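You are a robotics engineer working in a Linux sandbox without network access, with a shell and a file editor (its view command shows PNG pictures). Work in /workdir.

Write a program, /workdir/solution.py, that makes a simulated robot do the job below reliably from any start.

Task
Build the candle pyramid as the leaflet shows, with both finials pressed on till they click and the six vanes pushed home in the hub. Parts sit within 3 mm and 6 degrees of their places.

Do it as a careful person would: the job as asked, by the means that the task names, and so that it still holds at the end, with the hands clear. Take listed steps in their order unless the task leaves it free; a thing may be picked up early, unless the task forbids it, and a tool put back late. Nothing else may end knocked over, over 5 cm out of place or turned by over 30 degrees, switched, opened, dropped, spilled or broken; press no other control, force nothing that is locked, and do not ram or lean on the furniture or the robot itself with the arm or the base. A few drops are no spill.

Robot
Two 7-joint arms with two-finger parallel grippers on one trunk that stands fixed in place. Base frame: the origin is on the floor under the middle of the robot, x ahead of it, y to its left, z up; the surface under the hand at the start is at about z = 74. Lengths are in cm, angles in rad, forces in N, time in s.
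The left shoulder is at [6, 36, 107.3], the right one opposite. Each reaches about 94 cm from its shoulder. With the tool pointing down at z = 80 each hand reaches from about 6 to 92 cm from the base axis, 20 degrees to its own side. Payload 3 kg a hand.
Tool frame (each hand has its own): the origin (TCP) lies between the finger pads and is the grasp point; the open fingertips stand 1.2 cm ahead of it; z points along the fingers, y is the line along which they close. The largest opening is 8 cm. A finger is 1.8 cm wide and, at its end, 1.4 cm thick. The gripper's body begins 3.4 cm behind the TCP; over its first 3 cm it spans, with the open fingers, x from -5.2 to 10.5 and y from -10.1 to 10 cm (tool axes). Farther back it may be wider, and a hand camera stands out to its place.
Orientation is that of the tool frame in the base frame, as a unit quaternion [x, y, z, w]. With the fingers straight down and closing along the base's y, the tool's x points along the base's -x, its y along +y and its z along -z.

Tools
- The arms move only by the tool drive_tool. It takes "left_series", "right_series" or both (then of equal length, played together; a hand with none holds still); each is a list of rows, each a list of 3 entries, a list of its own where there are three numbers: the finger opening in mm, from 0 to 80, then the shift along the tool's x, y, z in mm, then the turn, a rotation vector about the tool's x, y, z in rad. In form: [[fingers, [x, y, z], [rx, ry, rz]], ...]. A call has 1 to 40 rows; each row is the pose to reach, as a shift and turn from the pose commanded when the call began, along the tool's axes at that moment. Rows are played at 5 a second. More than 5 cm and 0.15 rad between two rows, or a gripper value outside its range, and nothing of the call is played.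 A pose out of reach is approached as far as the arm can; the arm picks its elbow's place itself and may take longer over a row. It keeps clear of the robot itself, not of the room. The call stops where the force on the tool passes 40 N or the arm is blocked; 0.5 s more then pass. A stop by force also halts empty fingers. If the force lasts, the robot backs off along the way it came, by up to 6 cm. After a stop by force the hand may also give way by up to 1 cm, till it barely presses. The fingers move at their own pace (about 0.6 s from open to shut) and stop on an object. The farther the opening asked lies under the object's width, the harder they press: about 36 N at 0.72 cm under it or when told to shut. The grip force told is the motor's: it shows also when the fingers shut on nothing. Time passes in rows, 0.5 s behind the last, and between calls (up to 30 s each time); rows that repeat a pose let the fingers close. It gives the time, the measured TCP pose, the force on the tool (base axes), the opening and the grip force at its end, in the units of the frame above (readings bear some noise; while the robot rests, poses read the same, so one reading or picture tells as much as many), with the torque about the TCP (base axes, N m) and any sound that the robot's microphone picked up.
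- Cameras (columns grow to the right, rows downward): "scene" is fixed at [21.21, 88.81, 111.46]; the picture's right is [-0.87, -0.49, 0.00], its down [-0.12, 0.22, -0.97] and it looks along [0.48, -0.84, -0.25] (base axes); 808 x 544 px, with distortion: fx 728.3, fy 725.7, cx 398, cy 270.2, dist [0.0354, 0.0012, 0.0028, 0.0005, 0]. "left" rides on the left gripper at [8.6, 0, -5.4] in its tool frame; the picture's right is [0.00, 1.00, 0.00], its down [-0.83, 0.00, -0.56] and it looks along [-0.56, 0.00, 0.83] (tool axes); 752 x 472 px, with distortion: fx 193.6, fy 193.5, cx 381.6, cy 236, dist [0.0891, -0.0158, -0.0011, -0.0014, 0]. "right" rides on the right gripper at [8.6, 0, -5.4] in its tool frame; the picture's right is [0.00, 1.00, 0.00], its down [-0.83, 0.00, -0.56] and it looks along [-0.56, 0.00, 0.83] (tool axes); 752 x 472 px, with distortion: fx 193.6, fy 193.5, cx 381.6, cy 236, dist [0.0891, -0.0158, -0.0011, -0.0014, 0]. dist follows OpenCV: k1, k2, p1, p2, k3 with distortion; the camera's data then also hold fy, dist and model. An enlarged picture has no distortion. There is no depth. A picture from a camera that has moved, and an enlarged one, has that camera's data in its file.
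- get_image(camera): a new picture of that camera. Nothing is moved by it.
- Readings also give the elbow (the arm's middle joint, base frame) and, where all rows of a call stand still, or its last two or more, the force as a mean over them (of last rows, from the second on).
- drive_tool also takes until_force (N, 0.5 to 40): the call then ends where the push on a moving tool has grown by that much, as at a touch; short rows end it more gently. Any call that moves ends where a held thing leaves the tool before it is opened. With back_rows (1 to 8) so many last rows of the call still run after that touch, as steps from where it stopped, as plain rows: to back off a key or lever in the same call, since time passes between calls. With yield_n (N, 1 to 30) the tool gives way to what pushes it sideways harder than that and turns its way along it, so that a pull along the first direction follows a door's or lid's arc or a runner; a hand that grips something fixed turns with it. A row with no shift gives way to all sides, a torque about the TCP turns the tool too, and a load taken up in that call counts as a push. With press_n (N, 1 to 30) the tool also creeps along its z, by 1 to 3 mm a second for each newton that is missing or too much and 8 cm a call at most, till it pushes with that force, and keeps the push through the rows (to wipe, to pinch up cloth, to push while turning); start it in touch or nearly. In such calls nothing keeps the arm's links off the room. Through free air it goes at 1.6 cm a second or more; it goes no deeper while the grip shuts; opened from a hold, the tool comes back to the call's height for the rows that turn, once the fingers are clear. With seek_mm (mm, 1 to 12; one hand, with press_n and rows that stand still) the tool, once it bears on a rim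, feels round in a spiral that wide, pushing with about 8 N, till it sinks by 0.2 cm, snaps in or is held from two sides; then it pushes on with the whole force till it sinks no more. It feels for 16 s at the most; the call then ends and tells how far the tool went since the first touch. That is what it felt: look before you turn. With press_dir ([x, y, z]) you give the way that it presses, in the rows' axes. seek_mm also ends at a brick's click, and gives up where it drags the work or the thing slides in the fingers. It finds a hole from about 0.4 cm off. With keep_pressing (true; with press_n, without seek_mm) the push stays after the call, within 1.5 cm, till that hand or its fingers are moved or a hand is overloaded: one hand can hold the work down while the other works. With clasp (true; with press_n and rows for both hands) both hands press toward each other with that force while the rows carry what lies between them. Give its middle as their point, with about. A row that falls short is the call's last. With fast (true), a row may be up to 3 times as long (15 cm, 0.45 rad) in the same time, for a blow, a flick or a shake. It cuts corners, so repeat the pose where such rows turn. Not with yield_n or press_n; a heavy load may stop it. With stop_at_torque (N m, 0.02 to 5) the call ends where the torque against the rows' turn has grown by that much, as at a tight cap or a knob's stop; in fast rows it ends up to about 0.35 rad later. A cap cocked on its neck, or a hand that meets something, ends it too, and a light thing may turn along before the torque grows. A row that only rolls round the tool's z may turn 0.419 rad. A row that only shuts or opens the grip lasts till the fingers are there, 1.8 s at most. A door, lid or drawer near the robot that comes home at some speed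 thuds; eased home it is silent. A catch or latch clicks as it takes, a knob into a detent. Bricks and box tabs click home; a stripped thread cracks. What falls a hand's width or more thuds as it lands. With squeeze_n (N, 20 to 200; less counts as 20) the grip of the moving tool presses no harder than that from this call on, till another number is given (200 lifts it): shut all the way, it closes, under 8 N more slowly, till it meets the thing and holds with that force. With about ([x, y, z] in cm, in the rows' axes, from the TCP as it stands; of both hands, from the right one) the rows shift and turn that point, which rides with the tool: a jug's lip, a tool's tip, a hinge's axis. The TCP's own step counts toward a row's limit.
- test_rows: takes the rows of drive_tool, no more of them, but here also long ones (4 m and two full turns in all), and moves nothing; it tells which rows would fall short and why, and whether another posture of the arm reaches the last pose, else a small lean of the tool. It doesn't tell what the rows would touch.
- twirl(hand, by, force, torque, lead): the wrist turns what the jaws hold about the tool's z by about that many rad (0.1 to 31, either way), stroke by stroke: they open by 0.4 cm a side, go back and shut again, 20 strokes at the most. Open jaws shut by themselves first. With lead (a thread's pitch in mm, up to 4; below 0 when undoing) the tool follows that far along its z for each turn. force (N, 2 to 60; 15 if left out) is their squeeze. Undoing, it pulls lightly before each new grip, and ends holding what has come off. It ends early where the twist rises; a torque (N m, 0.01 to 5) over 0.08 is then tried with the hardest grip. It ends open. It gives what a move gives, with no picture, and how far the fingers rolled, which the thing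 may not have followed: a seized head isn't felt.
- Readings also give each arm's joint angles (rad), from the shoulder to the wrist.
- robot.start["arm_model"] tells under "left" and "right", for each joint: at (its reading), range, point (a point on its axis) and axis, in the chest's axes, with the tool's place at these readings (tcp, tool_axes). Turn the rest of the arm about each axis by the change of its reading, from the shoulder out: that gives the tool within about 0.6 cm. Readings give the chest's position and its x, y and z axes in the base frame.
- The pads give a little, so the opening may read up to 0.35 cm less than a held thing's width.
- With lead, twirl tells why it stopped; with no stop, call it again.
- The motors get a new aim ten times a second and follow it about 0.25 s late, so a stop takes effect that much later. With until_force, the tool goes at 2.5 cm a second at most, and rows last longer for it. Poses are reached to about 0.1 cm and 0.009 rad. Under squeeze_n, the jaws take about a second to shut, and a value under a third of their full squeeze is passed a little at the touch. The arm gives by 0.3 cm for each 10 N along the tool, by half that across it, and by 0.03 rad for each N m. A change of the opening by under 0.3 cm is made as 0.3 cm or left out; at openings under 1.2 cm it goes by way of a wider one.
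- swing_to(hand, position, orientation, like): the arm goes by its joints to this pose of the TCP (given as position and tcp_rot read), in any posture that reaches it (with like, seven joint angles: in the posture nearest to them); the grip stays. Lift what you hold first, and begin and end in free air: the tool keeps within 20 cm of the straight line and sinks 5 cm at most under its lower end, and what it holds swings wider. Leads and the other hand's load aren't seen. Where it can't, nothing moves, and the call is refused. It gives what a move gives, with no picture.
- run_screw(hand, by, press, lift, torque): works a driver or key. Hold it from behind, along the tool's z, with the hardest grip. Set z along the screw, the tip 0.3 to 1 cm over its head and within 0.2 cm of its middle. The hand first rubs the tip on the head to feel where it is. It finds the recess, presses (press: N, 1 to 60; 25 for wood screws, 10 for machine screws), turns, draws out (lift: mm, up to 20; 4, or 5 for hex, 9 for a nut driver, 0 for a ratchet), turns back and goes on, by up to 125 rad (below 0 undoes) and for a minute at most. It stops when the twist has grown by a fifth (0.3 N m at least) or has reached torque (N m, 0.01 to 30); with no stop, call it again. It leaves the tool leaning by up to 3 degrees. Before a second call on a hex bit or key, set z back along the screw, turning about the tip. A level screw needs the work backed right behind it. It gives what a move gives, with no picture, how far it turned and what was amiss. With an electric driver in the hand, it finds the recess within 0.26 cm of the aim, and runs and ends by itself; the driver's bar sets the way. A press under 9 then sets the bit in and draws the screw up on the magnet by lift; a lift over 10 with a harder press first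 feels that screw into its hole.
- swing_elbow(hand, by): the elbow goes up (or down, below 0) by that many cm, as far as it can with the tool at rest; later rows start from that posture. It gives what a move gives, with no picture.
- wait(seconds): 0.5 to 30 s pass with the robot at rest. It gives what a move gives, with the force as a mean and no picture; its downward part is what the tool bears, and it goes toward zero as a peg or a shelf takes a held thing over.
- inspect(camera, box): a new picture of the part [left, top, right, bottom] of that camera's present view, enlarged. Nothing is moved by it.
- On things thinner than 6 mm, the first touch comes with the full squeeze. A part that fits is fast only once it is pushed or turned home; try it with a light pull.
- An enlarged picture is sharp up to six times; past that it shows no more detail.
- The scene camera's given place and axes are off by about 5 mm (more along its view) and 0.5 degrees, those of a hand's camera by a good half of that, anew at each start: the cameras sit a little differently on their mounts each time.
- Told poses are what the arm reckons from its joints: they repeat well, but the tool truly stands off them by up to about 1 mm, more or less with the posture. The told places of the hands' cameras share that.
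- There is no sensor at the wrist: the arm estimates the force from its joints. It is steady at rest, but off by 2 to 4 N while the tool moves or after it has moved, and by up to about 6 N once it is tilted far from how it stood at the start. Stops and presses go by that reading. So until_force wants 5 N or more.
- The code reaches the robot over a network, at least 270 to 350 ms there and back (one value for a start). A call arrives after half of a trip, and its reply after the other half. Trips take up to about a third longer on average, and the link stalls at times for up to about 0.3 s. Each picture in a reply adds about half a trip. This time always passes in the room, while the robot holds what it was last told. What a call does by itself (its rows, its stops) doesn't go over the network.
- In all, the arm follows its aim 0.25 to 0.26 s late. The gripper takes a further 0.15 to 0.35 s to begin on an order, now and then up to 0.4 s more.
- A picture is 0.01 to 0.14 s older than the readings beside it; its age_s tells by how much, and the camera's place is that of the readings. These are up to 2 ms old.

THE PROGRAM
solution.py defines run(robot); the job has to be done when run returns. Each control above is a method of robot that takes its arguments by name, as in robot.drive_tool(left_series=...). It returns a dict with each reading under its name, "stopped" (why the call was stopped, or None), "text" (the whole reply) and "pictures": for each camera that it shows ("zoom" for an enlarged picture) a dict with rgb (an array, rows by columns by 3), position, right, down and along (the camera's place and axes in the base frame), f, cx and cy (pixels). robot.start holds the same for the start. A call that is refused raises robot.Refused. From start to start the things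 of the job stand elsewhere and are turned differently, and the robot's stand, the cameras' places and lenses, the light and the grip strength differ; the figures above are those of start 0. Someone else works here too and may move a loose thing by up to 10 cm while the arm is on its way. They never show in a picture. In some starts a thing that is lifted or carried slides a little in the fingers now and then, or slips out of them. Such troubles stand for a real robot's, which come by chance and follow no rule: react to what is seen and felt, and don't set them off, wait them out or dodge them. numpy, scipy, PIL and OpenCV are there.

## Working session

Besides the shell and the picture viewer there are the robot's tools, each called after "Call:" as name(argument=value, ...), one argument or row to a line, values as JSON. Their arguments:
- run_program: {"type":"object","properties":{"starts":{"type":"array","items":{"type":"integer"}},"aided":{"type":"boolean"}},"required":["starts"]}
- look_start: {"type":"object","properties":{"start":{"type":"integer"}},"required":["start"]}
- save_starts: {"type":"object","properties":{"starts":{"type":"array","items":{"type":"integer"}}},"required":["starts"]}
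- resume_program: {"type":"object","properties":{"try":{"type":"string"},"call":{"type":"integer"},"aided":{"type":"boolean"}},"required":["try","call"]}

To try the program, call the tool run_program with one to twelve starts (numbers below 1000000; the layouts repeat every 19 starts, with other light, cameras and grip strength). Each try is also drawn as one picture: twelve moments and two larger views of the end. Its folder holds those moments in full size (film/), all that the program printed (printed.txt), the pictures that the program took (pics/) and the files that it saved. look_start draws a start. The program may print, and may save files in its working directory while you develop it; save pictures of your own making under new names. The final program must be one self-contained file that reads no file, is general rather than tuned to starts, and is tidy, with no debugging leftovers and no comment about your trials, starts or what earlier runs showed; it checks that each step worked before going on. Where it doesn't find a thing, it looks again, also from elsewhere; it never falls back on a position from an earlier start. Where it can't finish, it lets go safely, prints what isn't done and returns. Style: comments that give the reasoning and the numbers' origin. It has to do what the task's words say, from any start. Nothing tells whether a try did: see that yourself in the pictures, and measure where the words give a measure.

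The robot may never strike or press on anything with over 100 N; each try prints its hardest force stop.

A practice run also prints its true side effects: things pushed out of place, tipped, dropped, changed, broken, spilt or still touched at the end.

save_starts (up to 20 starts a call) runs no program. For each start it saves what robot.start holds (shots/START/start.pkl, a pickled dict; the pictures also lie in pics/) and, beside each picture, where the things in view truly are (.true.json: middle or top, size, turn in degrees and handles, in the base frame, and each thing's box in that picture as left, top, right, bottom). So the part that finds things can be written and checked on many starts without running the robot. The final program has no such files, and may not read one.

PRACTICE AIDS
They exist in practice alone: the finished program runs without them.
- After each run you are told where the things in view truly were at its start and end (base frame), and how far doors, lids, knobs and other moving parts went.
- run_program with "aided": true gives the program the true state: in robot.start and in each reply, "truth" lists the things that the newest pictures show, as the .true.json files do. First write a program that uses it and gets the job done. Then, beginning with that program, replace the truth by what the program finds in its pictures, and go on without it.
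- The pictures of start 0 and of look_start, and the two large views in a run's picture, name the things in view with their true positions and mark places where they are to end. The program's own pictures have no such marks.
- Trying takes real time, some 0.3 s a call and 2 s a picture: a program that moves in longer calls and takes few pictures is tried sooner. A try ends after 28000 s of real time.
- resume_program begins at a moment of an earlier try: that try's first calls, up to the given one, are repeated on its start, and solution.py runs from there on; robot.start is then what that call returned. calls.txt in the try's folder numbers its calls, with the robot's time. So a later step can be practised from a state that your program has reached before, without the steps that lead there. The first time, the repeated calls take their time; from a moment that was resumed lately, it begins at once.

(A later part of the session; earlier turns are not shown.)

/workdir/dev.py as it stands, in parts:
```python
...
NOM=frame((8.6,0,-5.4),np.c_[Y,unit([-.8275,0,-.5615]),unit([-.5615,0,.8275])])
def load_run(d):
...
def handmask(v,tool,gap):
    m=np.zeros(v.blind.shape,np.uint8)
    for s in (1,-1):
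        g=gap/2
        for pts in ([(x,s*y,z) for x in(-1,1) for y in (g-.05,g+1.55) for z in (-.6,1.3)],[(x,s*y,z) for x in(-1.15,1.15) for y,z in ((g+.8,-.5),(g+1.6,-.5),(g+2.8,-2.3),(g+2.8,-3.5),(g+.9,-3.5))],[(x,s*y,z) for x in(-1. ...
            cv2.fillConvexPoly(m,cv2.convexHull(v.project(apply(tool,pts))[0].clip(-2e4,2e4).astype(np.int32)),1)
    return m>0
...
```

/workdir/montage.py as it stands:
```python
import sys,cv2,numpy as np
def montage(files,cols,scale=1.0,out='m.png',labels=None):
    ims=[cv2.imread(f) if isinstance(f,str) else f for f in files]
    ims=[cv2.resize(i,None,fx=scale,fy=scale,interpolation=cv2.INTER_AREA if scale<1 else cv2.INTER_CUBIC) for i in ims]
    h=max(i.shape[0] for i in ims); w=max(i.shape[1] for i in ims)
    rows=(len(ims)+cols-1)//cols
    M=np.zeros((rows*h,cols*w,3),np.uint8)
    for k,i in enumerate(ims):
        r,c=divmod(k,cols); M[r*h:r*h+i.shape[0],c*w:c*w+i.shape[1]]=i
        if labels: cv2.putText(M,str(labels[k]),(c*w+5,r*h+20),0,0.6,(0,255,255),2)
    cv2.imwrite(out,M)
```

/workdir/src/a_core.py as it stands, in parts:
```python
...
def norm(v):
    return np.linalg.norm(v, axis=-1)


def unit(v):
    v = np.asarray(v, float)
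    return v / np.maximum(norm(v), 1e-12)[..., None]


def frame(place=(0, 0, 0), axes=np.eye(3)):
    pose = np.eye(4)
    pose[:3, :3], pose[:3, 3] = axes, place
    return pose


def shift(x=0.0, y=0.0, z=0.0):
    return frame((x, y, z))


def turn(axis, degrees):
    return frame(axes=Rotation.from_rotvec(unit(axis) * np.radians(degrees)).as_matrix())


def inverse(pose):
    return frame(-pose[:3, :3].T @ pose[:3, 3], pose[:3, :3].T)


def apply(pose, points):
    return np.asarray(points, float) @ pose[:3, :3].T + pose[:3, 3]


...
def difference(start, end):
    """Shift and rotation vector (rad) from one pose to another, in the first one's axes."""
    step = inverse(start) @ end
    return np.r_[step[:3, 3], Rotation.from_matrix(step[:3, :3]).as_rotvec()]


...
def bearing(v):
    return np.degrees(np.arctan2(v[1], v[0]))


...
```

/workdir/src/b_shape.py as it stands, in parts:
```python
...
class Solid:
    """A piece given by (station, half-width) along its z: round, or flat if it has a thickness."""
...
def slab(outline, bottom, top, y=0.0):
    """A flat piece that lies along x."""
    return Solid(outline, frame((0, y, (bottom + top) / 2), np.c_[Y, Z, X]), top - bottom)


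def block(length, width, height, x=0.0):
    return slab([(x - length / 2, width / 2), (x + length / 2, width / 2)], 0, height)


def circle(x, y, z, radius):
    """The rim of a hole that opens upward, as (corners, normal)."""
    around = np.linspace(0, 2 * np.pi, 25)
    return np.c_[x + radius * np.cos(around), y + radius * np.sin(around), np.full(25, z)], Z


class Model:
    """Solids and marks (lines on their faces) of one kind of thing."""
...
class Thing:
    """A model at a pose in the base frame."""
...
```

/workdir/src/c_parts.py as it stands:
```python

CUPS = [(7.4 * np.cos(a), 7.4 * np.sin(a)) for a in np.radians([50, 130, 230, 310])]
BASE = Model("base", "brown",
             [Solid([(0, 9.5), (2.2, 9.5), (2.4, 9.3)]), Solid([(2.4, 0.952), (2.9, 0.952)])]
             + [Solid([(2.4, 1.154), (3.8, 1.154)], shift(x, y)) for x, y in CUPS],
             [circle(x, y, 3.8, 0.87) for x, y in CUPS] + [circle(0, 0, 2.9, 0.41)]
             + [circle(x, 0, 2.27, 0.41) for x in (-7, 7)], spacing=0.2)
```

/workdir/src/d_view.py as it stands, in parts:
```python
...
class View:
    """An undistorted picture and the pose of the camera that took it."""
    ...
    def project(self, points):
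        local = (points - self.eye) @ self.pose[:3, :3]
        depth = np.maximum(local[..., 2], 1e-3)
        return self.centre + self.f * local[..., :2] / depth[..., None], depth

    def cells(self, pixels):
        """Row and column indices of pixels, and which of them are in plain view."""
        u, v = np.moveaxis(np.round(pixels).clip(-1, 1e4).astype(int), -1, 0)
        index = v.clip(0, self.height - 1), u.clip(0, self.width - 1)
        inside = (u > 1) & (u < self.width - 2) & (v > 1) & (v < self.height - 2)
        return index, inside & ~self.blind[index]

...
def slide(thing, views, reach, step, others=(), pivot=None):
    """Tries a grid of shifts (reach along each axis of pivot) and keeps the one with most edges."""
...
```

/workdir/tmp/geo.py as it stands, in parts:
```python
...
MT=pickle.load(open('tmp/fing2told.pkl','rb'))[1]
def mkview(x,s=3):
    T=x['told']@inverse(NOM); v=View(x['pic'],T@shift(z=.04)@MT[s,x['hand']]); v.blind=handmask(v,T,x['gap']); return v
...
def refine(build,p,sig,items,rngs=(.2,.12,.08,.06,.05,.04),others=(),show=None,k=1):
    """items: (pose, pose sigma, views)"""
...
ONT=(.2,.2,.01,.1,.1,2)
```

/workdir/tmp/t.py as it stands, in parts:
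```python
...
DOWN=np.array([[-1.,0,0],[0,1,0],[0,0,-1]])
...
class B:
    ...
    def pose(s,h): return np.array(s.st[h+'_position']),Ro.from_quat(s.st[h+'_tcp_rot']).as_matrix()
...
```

View /workdir/tmp/m.png

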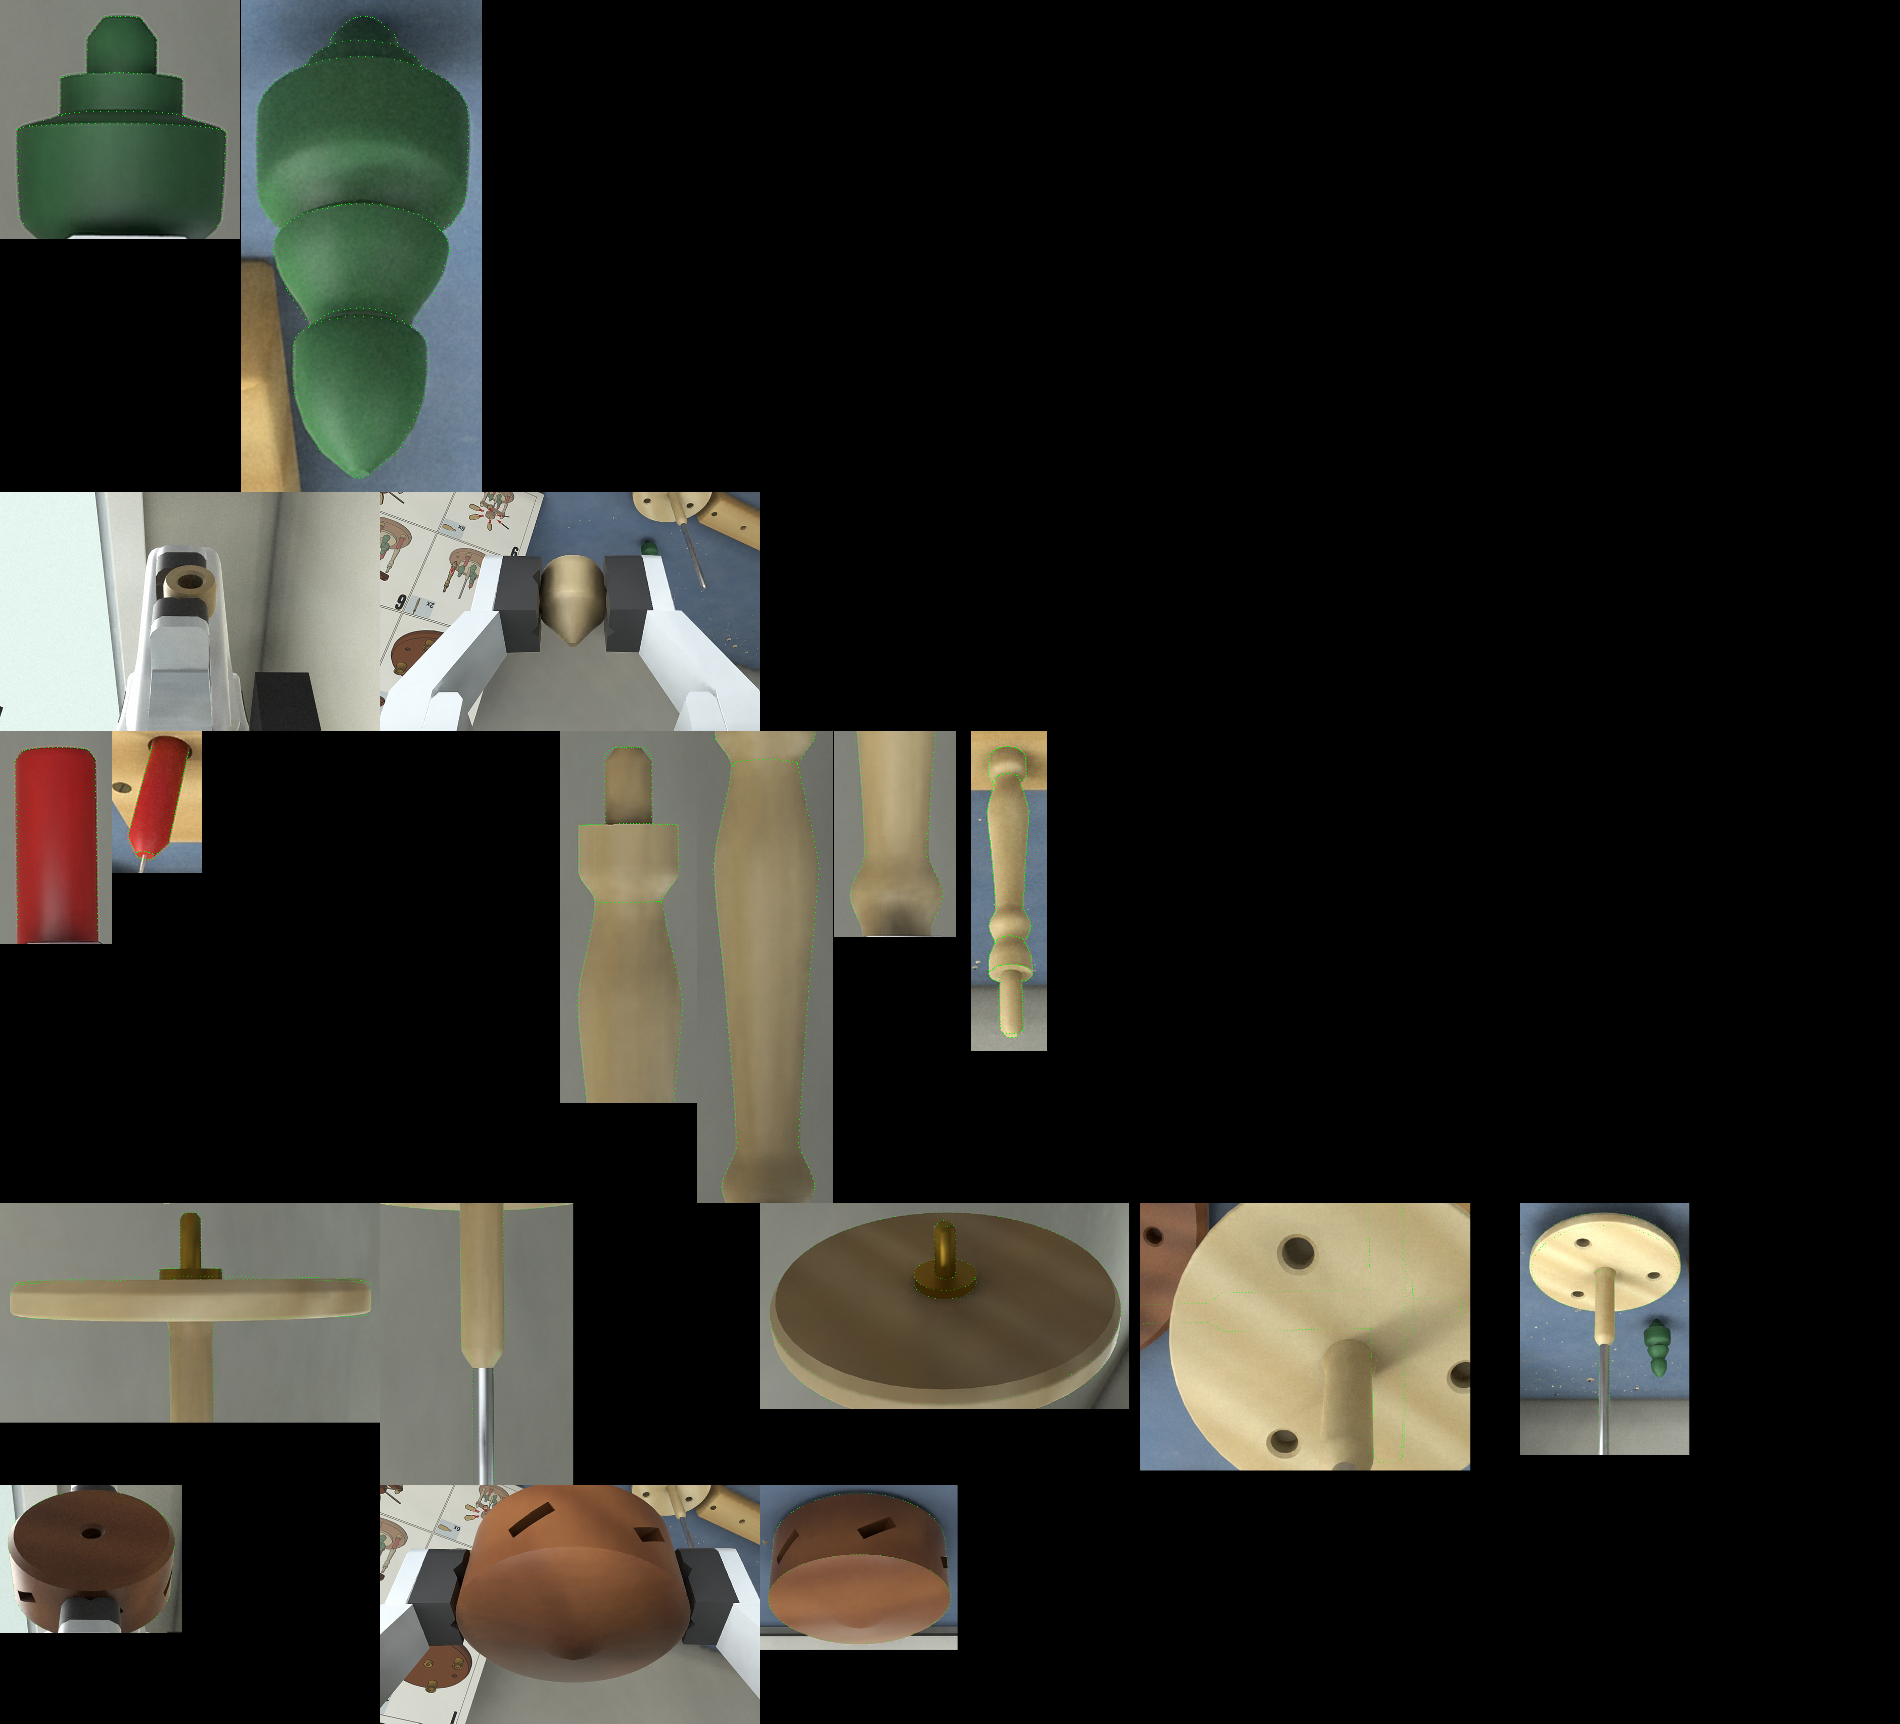

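```bash
cd /workdir
cat > tmp/g3.py <<'EOF'
exec(open('/workdir/tmp/geo.py').read())
S5={int(x['file'][-12:-9]):x for x in load_run('runs/005_start3')}
def bk(v,uv,z):
    d=v.pose[:3,:3]@np.r_[(np.array(uv)-v.centre)/v.f,1]; return v.eye+d*(z-v.eye[2])/d[2]
def tri(obs):
    A=np.zeros((3,3)); b=np.zeros(3)
    for v,uv in obs:
        d=unit(v.pose[:3,:3]@np.r_[(np.array(uv)-v.centre)/v.f,1]); M=np.eye(3)-np.outer(d,d); A+=M; b+=M@v.eye
    return np.linalg.solve(A,b)
def own(i):
    x=S5[i]; T=x['told']@inverse(NOM); v=View(x['pic'],T@shift(z=.04)@MT[3,x['hand']]); return v,T
print('finial')
def lathe(p): q=p.reshape(-1,2).copy(); q[:,0]=np.maximum.accumulate(q[:,0]); q[:,1]=q[:,1].clip(.01); return [Solid(q)],[]
o=np.array([(0,.75),(.15,.85),(1.05,.85),(1.3,.7),(2,.08)]); m=Model('m','m',*lathe(o.ravel())); items=[]
for uv in ((22/.8,76/.8),(46/.8,158/.8)):
    t=Thing(m,frame(bk(VS[9],uv,74.9)-(0,0,.9))); slide(t,VS[9:11],(.6,.6,0),.1); print(fit(t,VS[9:11],(.3,.3,.01,.1,.1,.1),.2)); items.append((t.pose,ONT,VS[9:11]))
v,T=own(136); t=Thing(m,T@DOWN@shift(z=-1.1)); slide(t,[v],(.3,0,.5),.1,pivot=T); print(fit(t,[v],(.2,.1,.3,3,3,.1),.2),difference(T@DOWN,t.pose)); items=[(t.pose,(.2,.1,.2,2,2,.1),[v])]+items
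s=np.full(o.shape,.1); s[0,0]=.001
refine(lathe,o.ravel(),s.ravel(),items,show=('tmp/a.png',3,3),k=1.5)
print('tt')
def tt(p): return [Solid([(0,.19),(.15,.3),(1.6,.3),(1.6,.9),(1.9,.9),(1.9,4.85),(2.05,5),(p[0],5),(2.9,p[1]),(2.9,.61),(7.7,.61),(8.25,.3),(16.55,.3),(16.7,.19)])],[circle(p[2]*np.cos(a),p[2]*np.sin(a),p[3],p[4]) for a in np.radians([0,120,240])]
c=bk(VS[10],((836-602)/.8,(1256-1134)/.8),76.9)-(73.43,8.02,0); print(norm(c[:2]),bearing(c))
refine(tt,[2.75,4.85,norm(c[:2]),2.78,.41],.08,[(shift(73.43,8.02,74)@turn(Z,bearing(c)),(.1,.1,.01,.3,.3,3),VS[9:11])],show=('tmp/b.png',2,2))
print('base')
S7=load_run('runs/007_start3'); V7=[mkview(x) for x in S7 if 300<x['pic']['f']][:11]
def base(p): return [Solid([(0,p[0]),(p[1],p[2]),(p[3],p[2]),(p[4],p[5])]),Solid([(2.4,.95),(2.9,.95)])]+[Solid([(2.4,1.15),(3.8,1.15)],shift(x,y)) for x,y in CUPS],[circle(x,y,3.8,.87) for x,y in CUPS]+[circle(0,0,p[6],p[7])]+[circle(x,0,p[8],p[9]) for x in(-7,7)]
refine(base,[9.4,.1,9.5,2.1,2.4,9.2,2.8,.31,2.28,.41],[.2,.2,.1,.2,.03,.2,.1,.03,.1,.03],[(shift(51.7,-.45,74)@turn(Z,-133),ONT,V7)],show=('tmp/c.png',2,2))
print('racks')
rk=lambda p:([block(*p)],[])
refine(rk,[9,21.5,2.2],.5,[(shift(58.4,25.5,74),(.5,.5,.01,.1,.1,.1),VS[3:6])],rngs=(.6,.4,.3,.2,.1,.06),show=('tmp/d.png',1,1))
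refine(rk,[4.2,26,2.8],.5,[(shift(73.5,26,74),(.5,1,.01,.1,.1,.1),VS[6:9])],rngs=(1,.6,.4,.3,.2,.1,.06),show=('tmp/e.png',1,1))
print('rails',[bk(VS[16],((u-602)/.8,(w-378)/.8),75.2).round(2) for u,w in ((619,537),(1190,535),(1190,550),(1190,612),(1190,626))])
print('leaflet',[tri([(VS[23],((a-1204)/.8,(b-1134)/.8)),(VS[24],(c/.8,(d-1512)/.8)),(VS[25],((e-602)/.8,(f-1512)/.8))]).round(1) for a,b,c,d,e,f in ((1561,1289,510,1528,1022,1585),(1444,1290,358,1668,926,1703))],
 tri([(VS[23],((1561-1204)/.8,(1371-1134)/.8)),(VS[25],((1198-602)/.8,(1721-1512)/.8))]).round(1))
print('sill',[tri([(VS[23],((a-1204)/.8,(b-1134)/.8)),(VS[24],(c/.8,(d-1512)/.8)),(VS[25],((e-602)/.8,(f-1512)/.8))]).round(1) for a,b,c,d,e,f in ((1406,1336,350,1718,918,1756),(1406,1345,350,1727,918,1765))])
print('table',[bk(VS[24],(u/.8,(w-1512)/.8),74).round(1) for u,w in ((188,1655),(138,1530),(300,1671))],[bk(VS[23],((u-1204)/.8,(w-1134)/.8),74).round(1) for u,w in ((1425,1312),(1684,1316),(1300,1165))])
montage(['tmp/a.png','tmp/b.png','tmp/c.png'],1,1,'tmp/m.png'); montage(['tmp/d.png','tmp/e.png'],2,1,'tmp/d.png'); montage(['tmp/m.png','tmp/d.png'],1,.8,'tmp/m.png')
im=cv2.imread('tmp/m.png'); cv2.imwrite('tmp/m.png',im[im.max((1,2))>0])
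EOF
export OMP_NUM_THREADS=1; time python3 tmp/g3.py
```

```text
finial
0.6515151515151515
0.7391304347826086
0.8468468468468469 [ 0.125  0.001 -1.233  0.002 -0.035  0.   ]
res mm [0.03, 0.04, 0.05, 0.04, 0.06]
p [-0.0, 0.79, 0.26, 0.88, 1.13, 0.87, 1.25, 0.83, 2.02, 0.1]
 at [ 60.358 -14.786 106.6  ] 30.0
 at [71.424 -5.078 74.001] 0.2
 at [78.735 -6.498 73.999] 0.5
tt
3.3612895187249165 -159.88212250393926
res mm [0.1, 0.08]
p [2.71, 4.78, 3.35, 2.78, 0.4]
 at [73.478  8.009 74.001] -158.4
base
res mm [0.12, 0.07, 0.43, 0.46, 0.1, 0.08, 0.07, 0.08, 0.07, 0.07, 0.09]
p [9.4, 0.17, 9.58, 1.81, 2.41, 9.2, 2.79, 0.31, 2.28, 0.41]
 at [51.717 -0.496 73.998] -132.9
racks
res mm [0.07, 0.07, 0.05]
p [9.46, 21.92, 1.93]
 at [59.    25.516 74.002] 0.1
res mm [0.12, 0.09, 0.08]
p [4.47, 26.06, 2.69]
 at [73.538 26.016 74.004] 0.1
rails [array([ 56.86, -45.31,  75.2 ]), array([ 56.83, -15.46,  75.2 ]), array([ 57.62, -15.46,  75.2 ]), array([ 60.86, -15.47,  75.2 ]), array([ 61.59, -15.47,  75.2 ])]
leaflet [array([84. , -5.5, 74.1]), array([ 84. , -47.6,  74.2])] [ 97.8  -5.5 100.6]
sill [array([ 83.7, -56.4,  91.7]), array([ 82.8, -55.3,  95.2])]
table [array([ 24.7, -61.2,  74. ]), array([ 24.4, -27.5,  74. ]), array([ 63.8, -57. ,  74. ])] [array([100.5, -61.9,  74. ]), array([105.7,  59.8,  74. ]), array([ 49. , -60.3,  74. ])]
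real	0m7.388s
user	0m6.595s
sys	0m0.624s
```

View /workdir/tmp/m.png

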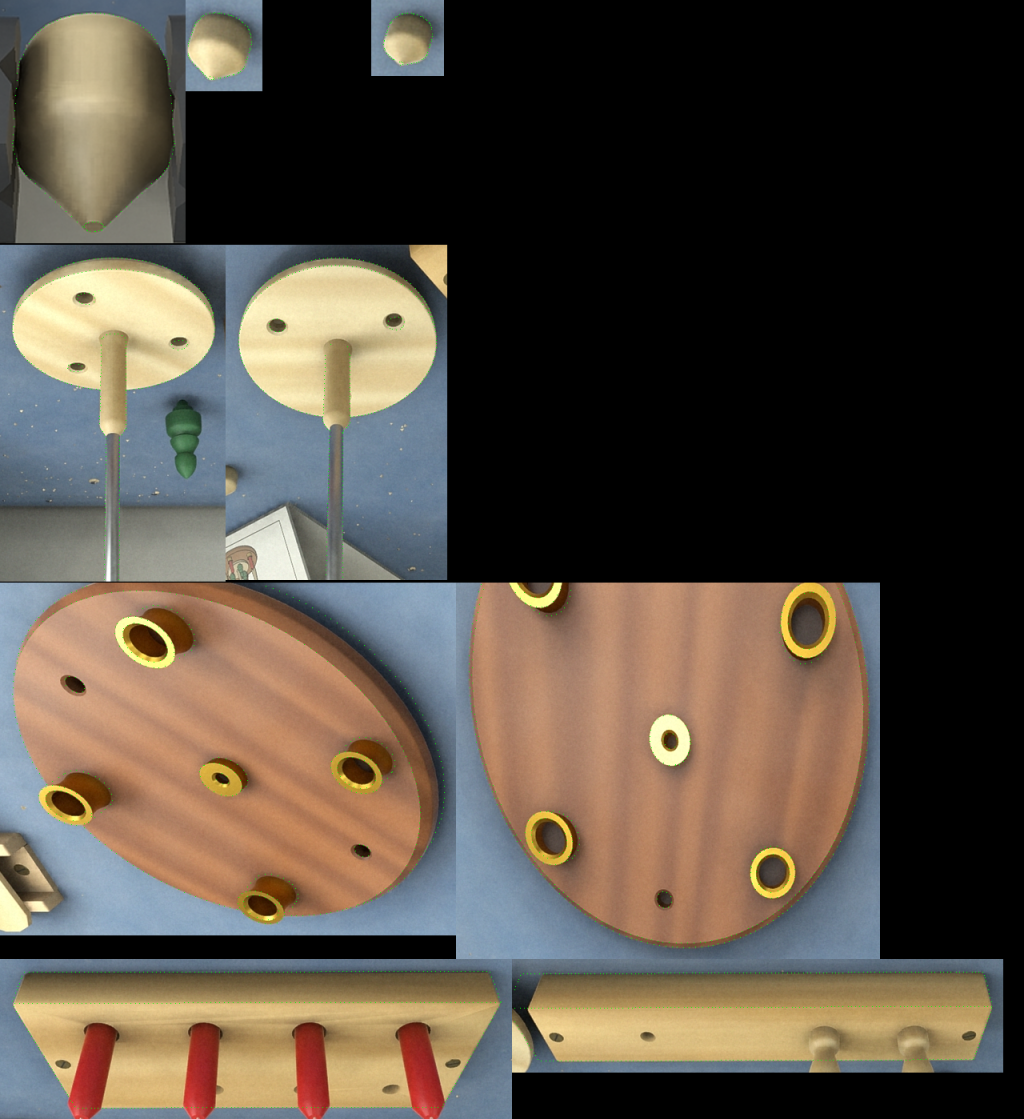

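```bash
cd /workdir && cat > tmp/g4.py <<'EOF'
exec(open('/workdir/tmp/geo.py').read())
items=[]
for s,c,yaw in ((3,(51.7,-.5),-133),(13,None,0),(16,None,0)):
    S7=load_run(f'runs/007_start{s}'); tr=[t for t in S7[0]['truth'] if 'base' in t['name']][0]
    V7=[mkview(x,s) for x in S7[:16]+S7[20:36] if 300<x['pic']['f']]
    items.append((frame(tr['centre'][:2]+[74])@turn(Z,tr['yaw']),ONT,[V7[i] for i in (0,5,6,7,8,9,16,19,20)]))
def base(p): return [Solid([(0,p[0]),(p[1],p[2]),(p[3],p[4]),(p[5],p[6]),(2.4,p[7])]),Solid([(2.4,.95),(2.9,.95)])]+[Solid([(2.4,p[8]),(p[9],p[8]),(p[10],1.15),(3.8,1.15)],shift(x,y)) for x,y in CUPS],[circle(x,y,3.8,.87) for x,y in CUPS]+[circle(0,0,2.79,.31)]+[circle(x,0,2.28,.41) for x in(-7,7)]
refine(base,[9.2,.3,9.5,1.2,9.5,1.8,9.5,9.2,.95,3.5,3.7],[.2,.2,.05,.2,.05,.2,.1,.1,.1,.1,.05],items,show=('tmp/c.png',6,2),k=1.3)
im=cv2.imread('tmp/c.png'); cv2.imwrite('tmp/m.png',im[:650])
S5={int(x['file'][-12:-9]):x for x in load_run('runs/005_start3')}
x=S5[156]; T=x['told']@inverse(NOM); v=View(x['pic'],T@shift(z=.04)@MT[3,x['hand']])
def hub(p): return [Solid([(0,2.5),(.2,2.7),(p[0],2.7),(p[1],p[2]),(p[3],.02)])],[]
p=[2.2,2.35,.9,2.6]; t=Thing(Model('m','m',*hub(p)),T@DOWN@shift(z=-1.9)); slide(t,[v],(.3,0,.5),.1,pivot=T); print(fit(t,[v],(.2,.1,.3,3,3,.1),.2),difference(T@DOWN,t.pose))
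EOF
export OMP_NUM_THREADS=1; time python3 tmp/g4.py
```

```text
res mm [0.1, 0.07, 0.07, 0.09, 0.07, 0.08, 0.07, 0.09, 0.08, 0.11, 0.1, 0.1, 0.1, 0.09, 0.12, 0.41, 0.39, 0.35, 0.14, 0.11, 0.11, 0.17, 0.11, 0.13, 0.07, 0.08, 0.07]
p [9.2, 0.35, 9.51, 1.15, 9.54, 1.77, 9.58, 9.2, 1.03, 3.64, 3.76]
 at [51.723 -0.474 73.995] -132.9
 at [50.554  0.351 73.981] -179.3
 at [45.47   4.413 73.992] -56.4
0.8415492957746479 [ 0.02   0.008 -1.706  0.003 -0.006 -0.   ]
real	0m12.577s
user	0m12.081s
sys	0m0.445s
```

View /workdir/tmp/m.png

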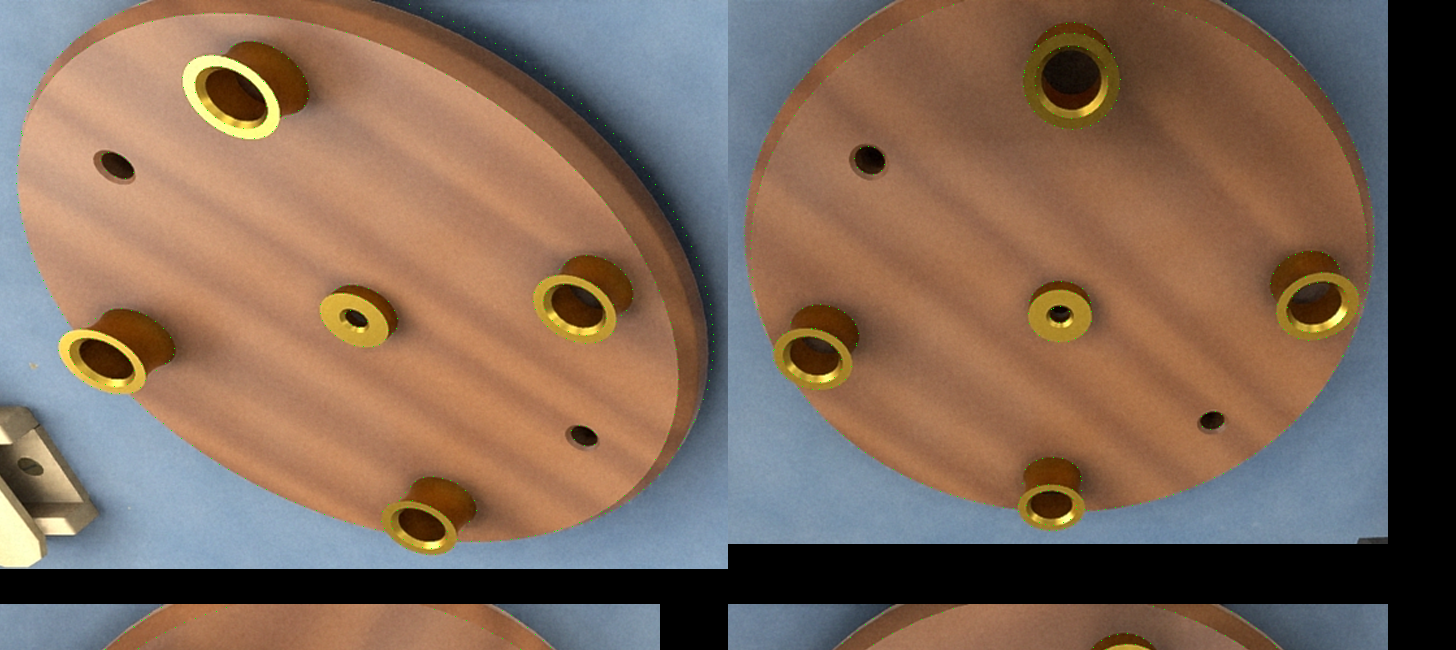

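```bash
cd /workdir && python3 - <<'EOF'
s=open('tmp/g4.py').read()
s=s[:s.index('def base(p)')]+'''
def base(p): return [Solid([(p[0],p[1]),(p[2],p[3]),(p[4],p[3]),(2.4,p[5])]),Solid([(2.4,.95),(2.9,.95)])]+[Solid([(2.4,p[6]),(p[7],p[6]),(p[8],1.15),(3.8,1.15)],shift(x,y)) for x,y in CUPS],[circle(x,y,3.8,.87) for x,y in CUPS]+[circle(0,0,2.79,.31)]+[circle(x,0,2.28,.41) for x in(-7,7)]
refine(base,[.6,9.2,.9,9.5,1.8,9.2,1.0,3.6,3.75],[.2,.2,.3,.05,.2,.1,.1,.1,.05],items[:1]+items[2:],rngs=(.3,.2,.12,.08,.06,.05))
'''
open('tmp/g4.py','w').write(s)
EOF
export OMP_NUM_THREADS=1; python3 tmp/g4.py
```

```text
res mm [0.09, 0.08, 0.06, 0.09, 0.07, 0.07, 0.07, 0.08, 0.07, 0.13, 0.12, 0.13, 0.17, 0.11, 0.13, 0.06, 0.07, 0.07]
p [0.6, 9.2, 0.96, 9.59, 1.78, 9.2, 1.04, 3.64, 3.78]
 at [51.725 -0.474 73.994] -132.9
 at [45.47   4.413 73.992] -56.4
```

```bash
cd /workdir && cat > src/c_parts.py <<'EOF'

def slot_rim(slot):
    """The mouth of a slot, 1.06 by 0.35, on the hub's round side."""
    corners = [(0, 0.53 * u, 0.175 * v) for u, v in
               ((1, 1), (0, 1), (-1, 1), (-1, -1), (0, -1), (1, -1), (1, 1))]
    rim = apply(slot, corners)
    outward = slot[:3, 0]
    rim += outward * np.sqrt(HUB_RADIUS ** 2 - norm(rim[:, :2]) ** 2)[:, None]
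    return rim, outward


# All sizes were measured by fitting these outlines to close pictures from several sides.
# A model's origin is under its lowest point, and its z points up as it stands in the pyramid.
CUPS = [turn(Z, a)[:3, 0] * 7.4 for a in (50, 130, 230, 310)]
POST_HOLES = [7 * X, -7 * X]
TREE_HOLES = [turn(Z, a)[:3, 0] * 3.35 for a in (0, 120, 240)]
HUB_RADIUS = 2.7
SLOTS = [turn(Z, a) @ shift(z=1.25) @ turn(X, 30) for a in range(0, 360, 60)]  # x points outward

BASE = Model(
    "base", "brown",
    [Solid([(0.6, 9.2), (0.95, 9.55), (1.8, 9.55), (2.4, 9.2)]), Solid([(2.4, 0.95), (2.9, 0.95)])]
    + [Solid([(2.4, 1.04), (3.64, 1.04), (3.76, 1.15), (3.8, 1.15)], frame(cup)) for cup in CUPS],
    [circle(cup + 3.8 * Z, 0.87) for cup in CUPS] + [circle(2.79 * Z, 0.31)]
    + [circle(hole + 2.28 * Z, 0.41) for hole in POST_HOLES], spacing=0.16)
TURNTABLE = Model(
    "turntable", "pale",
    [Solid([(0, 0.19), (0.15, 0.3), (1.6, 0.3), (1.6, 0.9), (1.9, 0.9)]),
     Solid([(1.9, 4.8), (2.08, 5), (2.72, 5), (2.9, 4.8)]),
     Solid([(2.9, 0.61), (7.7, 0.61), (8.25, 0.3), (16.55, 0.3), (16.7, 0.19)])],
    [circle(hole + 2.78 * Z, 0.41) for hole in TREE_HOLES])
TREE = Model("tree", "green", [Solid([
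    (0, 0.22), (0.22, 0.4), (0.68, 0.4), (0.68, 0.7), (1.1, 0.7), (1.29, 1.19), (2.3, 1.14),
    (2.79, 0.64), (2.99, 0.95), (3.39, 0.82), (3.97, 0.49), (4.17, 0.7), (4.66, 0.68),
    (5.26, 0.43), (5.6, 0.08)])])
CANDLE = Model("candle", "red", [Solid([(0, 0.57), (0.15, 0.69), (5.15, 0.69), (5.8, 0.3)])])
POST = Model("post", "pale", [Solid([
    (0, 0.27), (0.16, 0.4), (1.3, 0.4), (1.3, 0.85), (2.16, 0.85), (2.59, 0.55), (3.33, 0.71),
    (4.33, 0.91), (6.03, 0.75), (9.12, 0.52), (9.55, 0.72), (9.81, 0.8), (10.06, 0.74),
    (10.52, 0.54), (11.12, 0.8), (11.8, 0.8), (11.8, 0.4), (13.86, 0.4), (14.1, 0.22)])])
CROSSBAR = Model(
    "crossbar", "brown",
    [slab([(-8.3, 0.37), (-7.98, 0.88), (-7.4, 1.08), (7.4, 1.08), (7.98, 0.88), (8.3, 0.37)], 0, 1.35)],
    [circle(hole + 1.23 * Z, 0.42) for hole in POST_HOLES] + [circle(1.23 * Z, 0.34)])
FINIAL = Model("finial", "pale", [Solid([(0, 0.79), (0.26, 0.88), (1.19, 0.87), (2.02, 0.1)])])
HUB = Model("hub", "brown", [Solid([(0, 2.5), (0.2, HUB_RADIUS), (2.2, HUB_RADIUS), (2.45, 0.3)])],
            [slot_rim(slot) for slot in SLOTS])
VANE = Model("vane", "pale", [slab(  # the origin is at the tip of its tang
    [(0, 0.34), (0.25, 0.49), (2, 0.49), (4, 1.34), (7.8, 1.44), (8.6, 1.1), (9, 0.39)], -0.145, 0.145)])

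# What the parts come on, and the leaflet on its prop: the hands have to keep clear of these.
CANDLE_RACK = Model("candle rack", "pale", [block(9.5, 22, 2)], spacing=0.2)
POST_RACK = Model("post rack", "pale", [block(4.5, 26, 2.75)], spacing=0.2)
RAILS = Model("vane rails", "pale",
              [block(0.8, 30, 1.2, -2), block(0.8, 30, 1.2, 2), block(3.2, 30, 0.3)], spacing=0.15)
LEAFLET = Model("leaflet", "white", [Solid([(0, 13.8), (26.6, 0.1)], thickness=42)], spacing=0.4)
EOF
python3 - <<'EOF'
s=open('/workdir/src/b_shape.py').read()
s=s.replace('''def circle(x, y, z, radius):
    """The rim of a hole that opens upward, as (corners, normal)."""
    around = np.linspace(0, 2 * np.pi, 25)
    return np.c_[x + radius * np.cos(around), y + radius * np.sin(around), np.full(25, z)], Z
''','''def circle(centre, radius):
    """The rim of a hole that opens upward, as (corners, normal)."""
    around = np.linspace(0, 2 * np.pi, 25)[:, None]
    return centre + radius * (np.cos(around) * X + np.sin(around) * Y), Z
''')
open('/workdir/src/b_shape.py','w').write(s)
EOF
cat > tmp/col.py <<'EOF'
import sys; sys.path.insert(0,'/workdir')
from dev import *
import matplotlib; matplotlib.use('Agg'); import matplotlib.pyplot as plt
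R={}
fig,ax=plt.subplots(2,2,figsize=(16,12))
for d in sorted(glob.glob('runs/00[78]_start*')):
    sh=[x for x in load_run(d) if x['pic']['f']<300]; T={}
    for x in sh:
        for t in x['truth']: T[t['name'],tuple(np.round(t['centre']))]=t
    c=min([t['centre'] for k,t in T.items() if 'red' in k[0]],key=lambda c:c[1]); x0,y0=c[0],c[1]
    pts={'table':[(x0-14+a,y0+b,74) for a in(0,3) for b in(-50,-30,-10,10,25)],'rack':[(x0+5,y0+b,76) for b in(2,7,12)],'white':[(x0+27.6+13.8*u,y0-23.5-w,74+26.6*u) for u in(.03,.3,.6) for w in(1,10.5,21,31.5)],'wall':[(x0+48,y0+b,90) for b in(0,20)]}
    for k,t in T.items():
        n=k[0].split()[-1]; p=np.array(t['centre'])
        if n=='base': pts.setdefault('brown',[]).extend([p+(a,b,.5) for a,b in((3,0),(-3,0),(0,3),(0,-3))])
        elif n=='turntable': pts.setdefault('pale',[]).extend([p+(a,b,-5.5) for a,b in((2,0),(-2,0))] if not t['tilt'] else [])
        else: pts.setdefault({'hub':'brown','crossbar':'brown','post':'pale','vane':'pale'}.get(n,n),[]).append(p+((1,0,0) if n=='vane' else 0))
    for x in sh:
        v=View(x['pic'],x['told']); v.blind=handmask(v,x['told']@inverse(NOM),8.)
        L=np.log(cv2.blur(v.rgb.astype(np.float32),(2,2))+6)
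        i,ok=v.cells(v.project(np.array([(a,b,74) for a in range(36,90,2) for b in range(-50,50,2)],float))[0]); ref=np.median(L[i][ok],0)
        R.setdefault('ref',[]).append(ref)
        for k,P in pts.items():
            if P: i,ok=v.cells(v.project(np.array(P,float))[0]); R.setdefault(k,[]).extend(L[i][ok]-ref)
for k,a in R.items():
    a=np.array(a); f=np.c_[a[:,0]-a[:,1],a[:,2]-a[:,1],a[:,1]]
    print(k,len(a),np.percentile(f,[10,50,90],axis=0).T.round(2).tolist())
    if k!='ref':
        ax[0,0].plot(f[:,0],f[:,1],'.',ms=3,label=k); ax[0,1].plot(f[:,1],f[:,2],'.',ms=3); ax[1,0].plot(f[:,0],f[:,2],'.',ms=3)
    else: ax[1,1].plot(f[:,0],f[:,1],'.')
ax[0,0].legend(markerscale=4); [a.grid() for a in ax.ravel()]; plt.tight_layout(); plt.savefig('tmp/m.png',dpi=90)
EOF
export OMP_NUM_THREADS=1; time python3 tmp/col.py
```

```text
Traceback (most recent call last):
  File "/workdir/tmp/col.py", line 3, in <module>
    import matplotlib; matplotlib.use('Agg'); import matplotlib.pyplot as plt
    ^^^^^^^^^^^^^^^^^
ModuleNotFoundError: No module named 'matplotlib'

real	0m0.508s
user	0m0.443s
sys	0m0.043s
```

View /workdir/tmp/m.png

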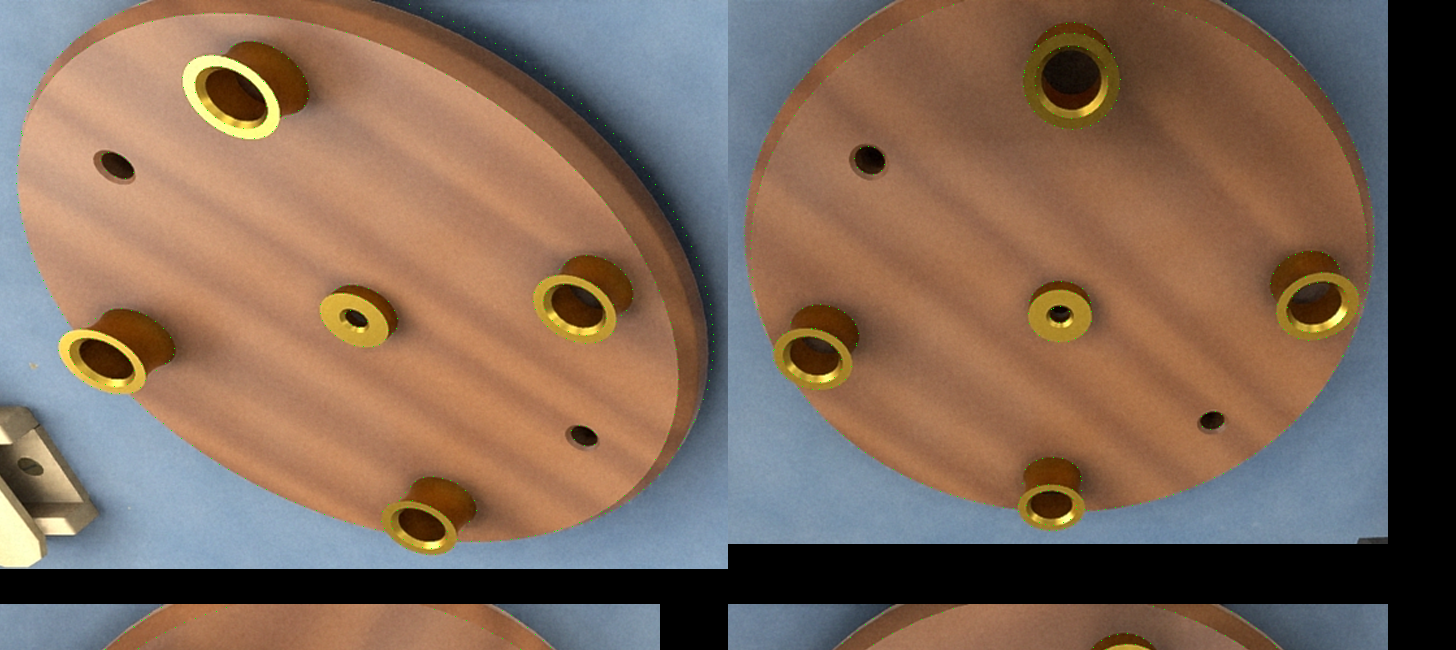

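```bash
cd /workdir && python3 - <<'EOF'
s=open('tmp/col.py').read()
s=s.replace("import matplotlib; matplotlib.use('Agg'); import matplotlib.pyplot as plt\n","").replace("fig,ax=plt.subplots(2,2,figsize=(16,12))\n","")
s=s[:s.index("    if k!='ref':")]+'''    if k=='ref': continue
    col=dict(table=(255,80,0),rack=(0,160,255),white=(200,0,200),wall=(120,120,120),brown=(20,50,130),pale=(0,200,200),tree=(0,160,0),candle=(0,0,255))[k]
    for p in f:
        cv2.circle(im,(int(250+250*p[0]),int(150-400*p[1])),1,col,-1); cv2.circle(im,(int(1050+250*p[0]),int(350-250*p[2])),1,col,-1)
cv2.imwrite('tmp/m.png',im)
'''
s=s.replace("for k,a in R.items():","""im=np.full((700,1600,3),255,np.uint8)
for u in np.arange(-.75,2.1,.25):
    for o in(250,1050): cv2.line(im,(int(o+250*u),0),(int(o+250*u),700),(220,220,220)); cv2.putText(im,f'{u:.2f}',(int(o+250*u),690),0,.35,0)
for u in np.arange(-1.25,1.3,.25):
    cv2.line(im,(0,int(150-400*u)),(790,int(150-400*u)),(220,220,220)); cv2.putText(im,f'{u:.2f}',(0,int(150-400*u)),0,.35,0); cv2.line(im,(810,int(350-250*u)),(1600,int(350-250*u)),(220,220,220)); cv2.putText(im,f'{u:.2f}',(810,int(350-250*u)),0,.35,0)
for k,a in R.items():""")
open('tmp/col.py','w').write(s)
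EOF
export OMP_NUM_THREADS=1; time python3 tmp/col.py
```

```text
ref 180 [[-0.13, -0.09, -0.05], [0.06, 0.1, 0.13], [4.68, 4.83, 4.97]]
table 1136 [[-0.07, -0.04, 0.0], [-0.01, 0.03, 0.07], [-0.06, 0.04, 0.14]]
rack 449 [[0.25, 0.29, 0.31], [-0.53, -0.5, -0.46], [0.17, 0.24, 0.29]]
white 1307 [[0.07, 0.11, 0.15], [-0.21, -0.16, -0.11], [-0.14, 0.41, 0.58]]
wall 107 [[0.07, 0.09, 0.12], [-0.18, -0.15, -0.11], [0.18, 0.22, 0.28]]
brown 916 [[0.38, 0.45, 0.52], [-0.49, -0.4, -0.29], [-0.4, -0.17, 0.01]]
pale 844 [[0.14, 0.2, 0.23], [-0.41, -0.36, -0.29], [0.1, 0.45, 0.58]]
tree 408 [[-0.41, -0.32, -0.23], [-0.51, -0.43, -0.36], [-0.59, -0.33, -0.12]]
candle 548 [[0.9, 1.3, 1.41], [-0.51, -0.34, -0.19], [-1.21, -1.06, -0.61]]
real	0m6.326s
user	0m5.653s
sys	0m0.223s
```

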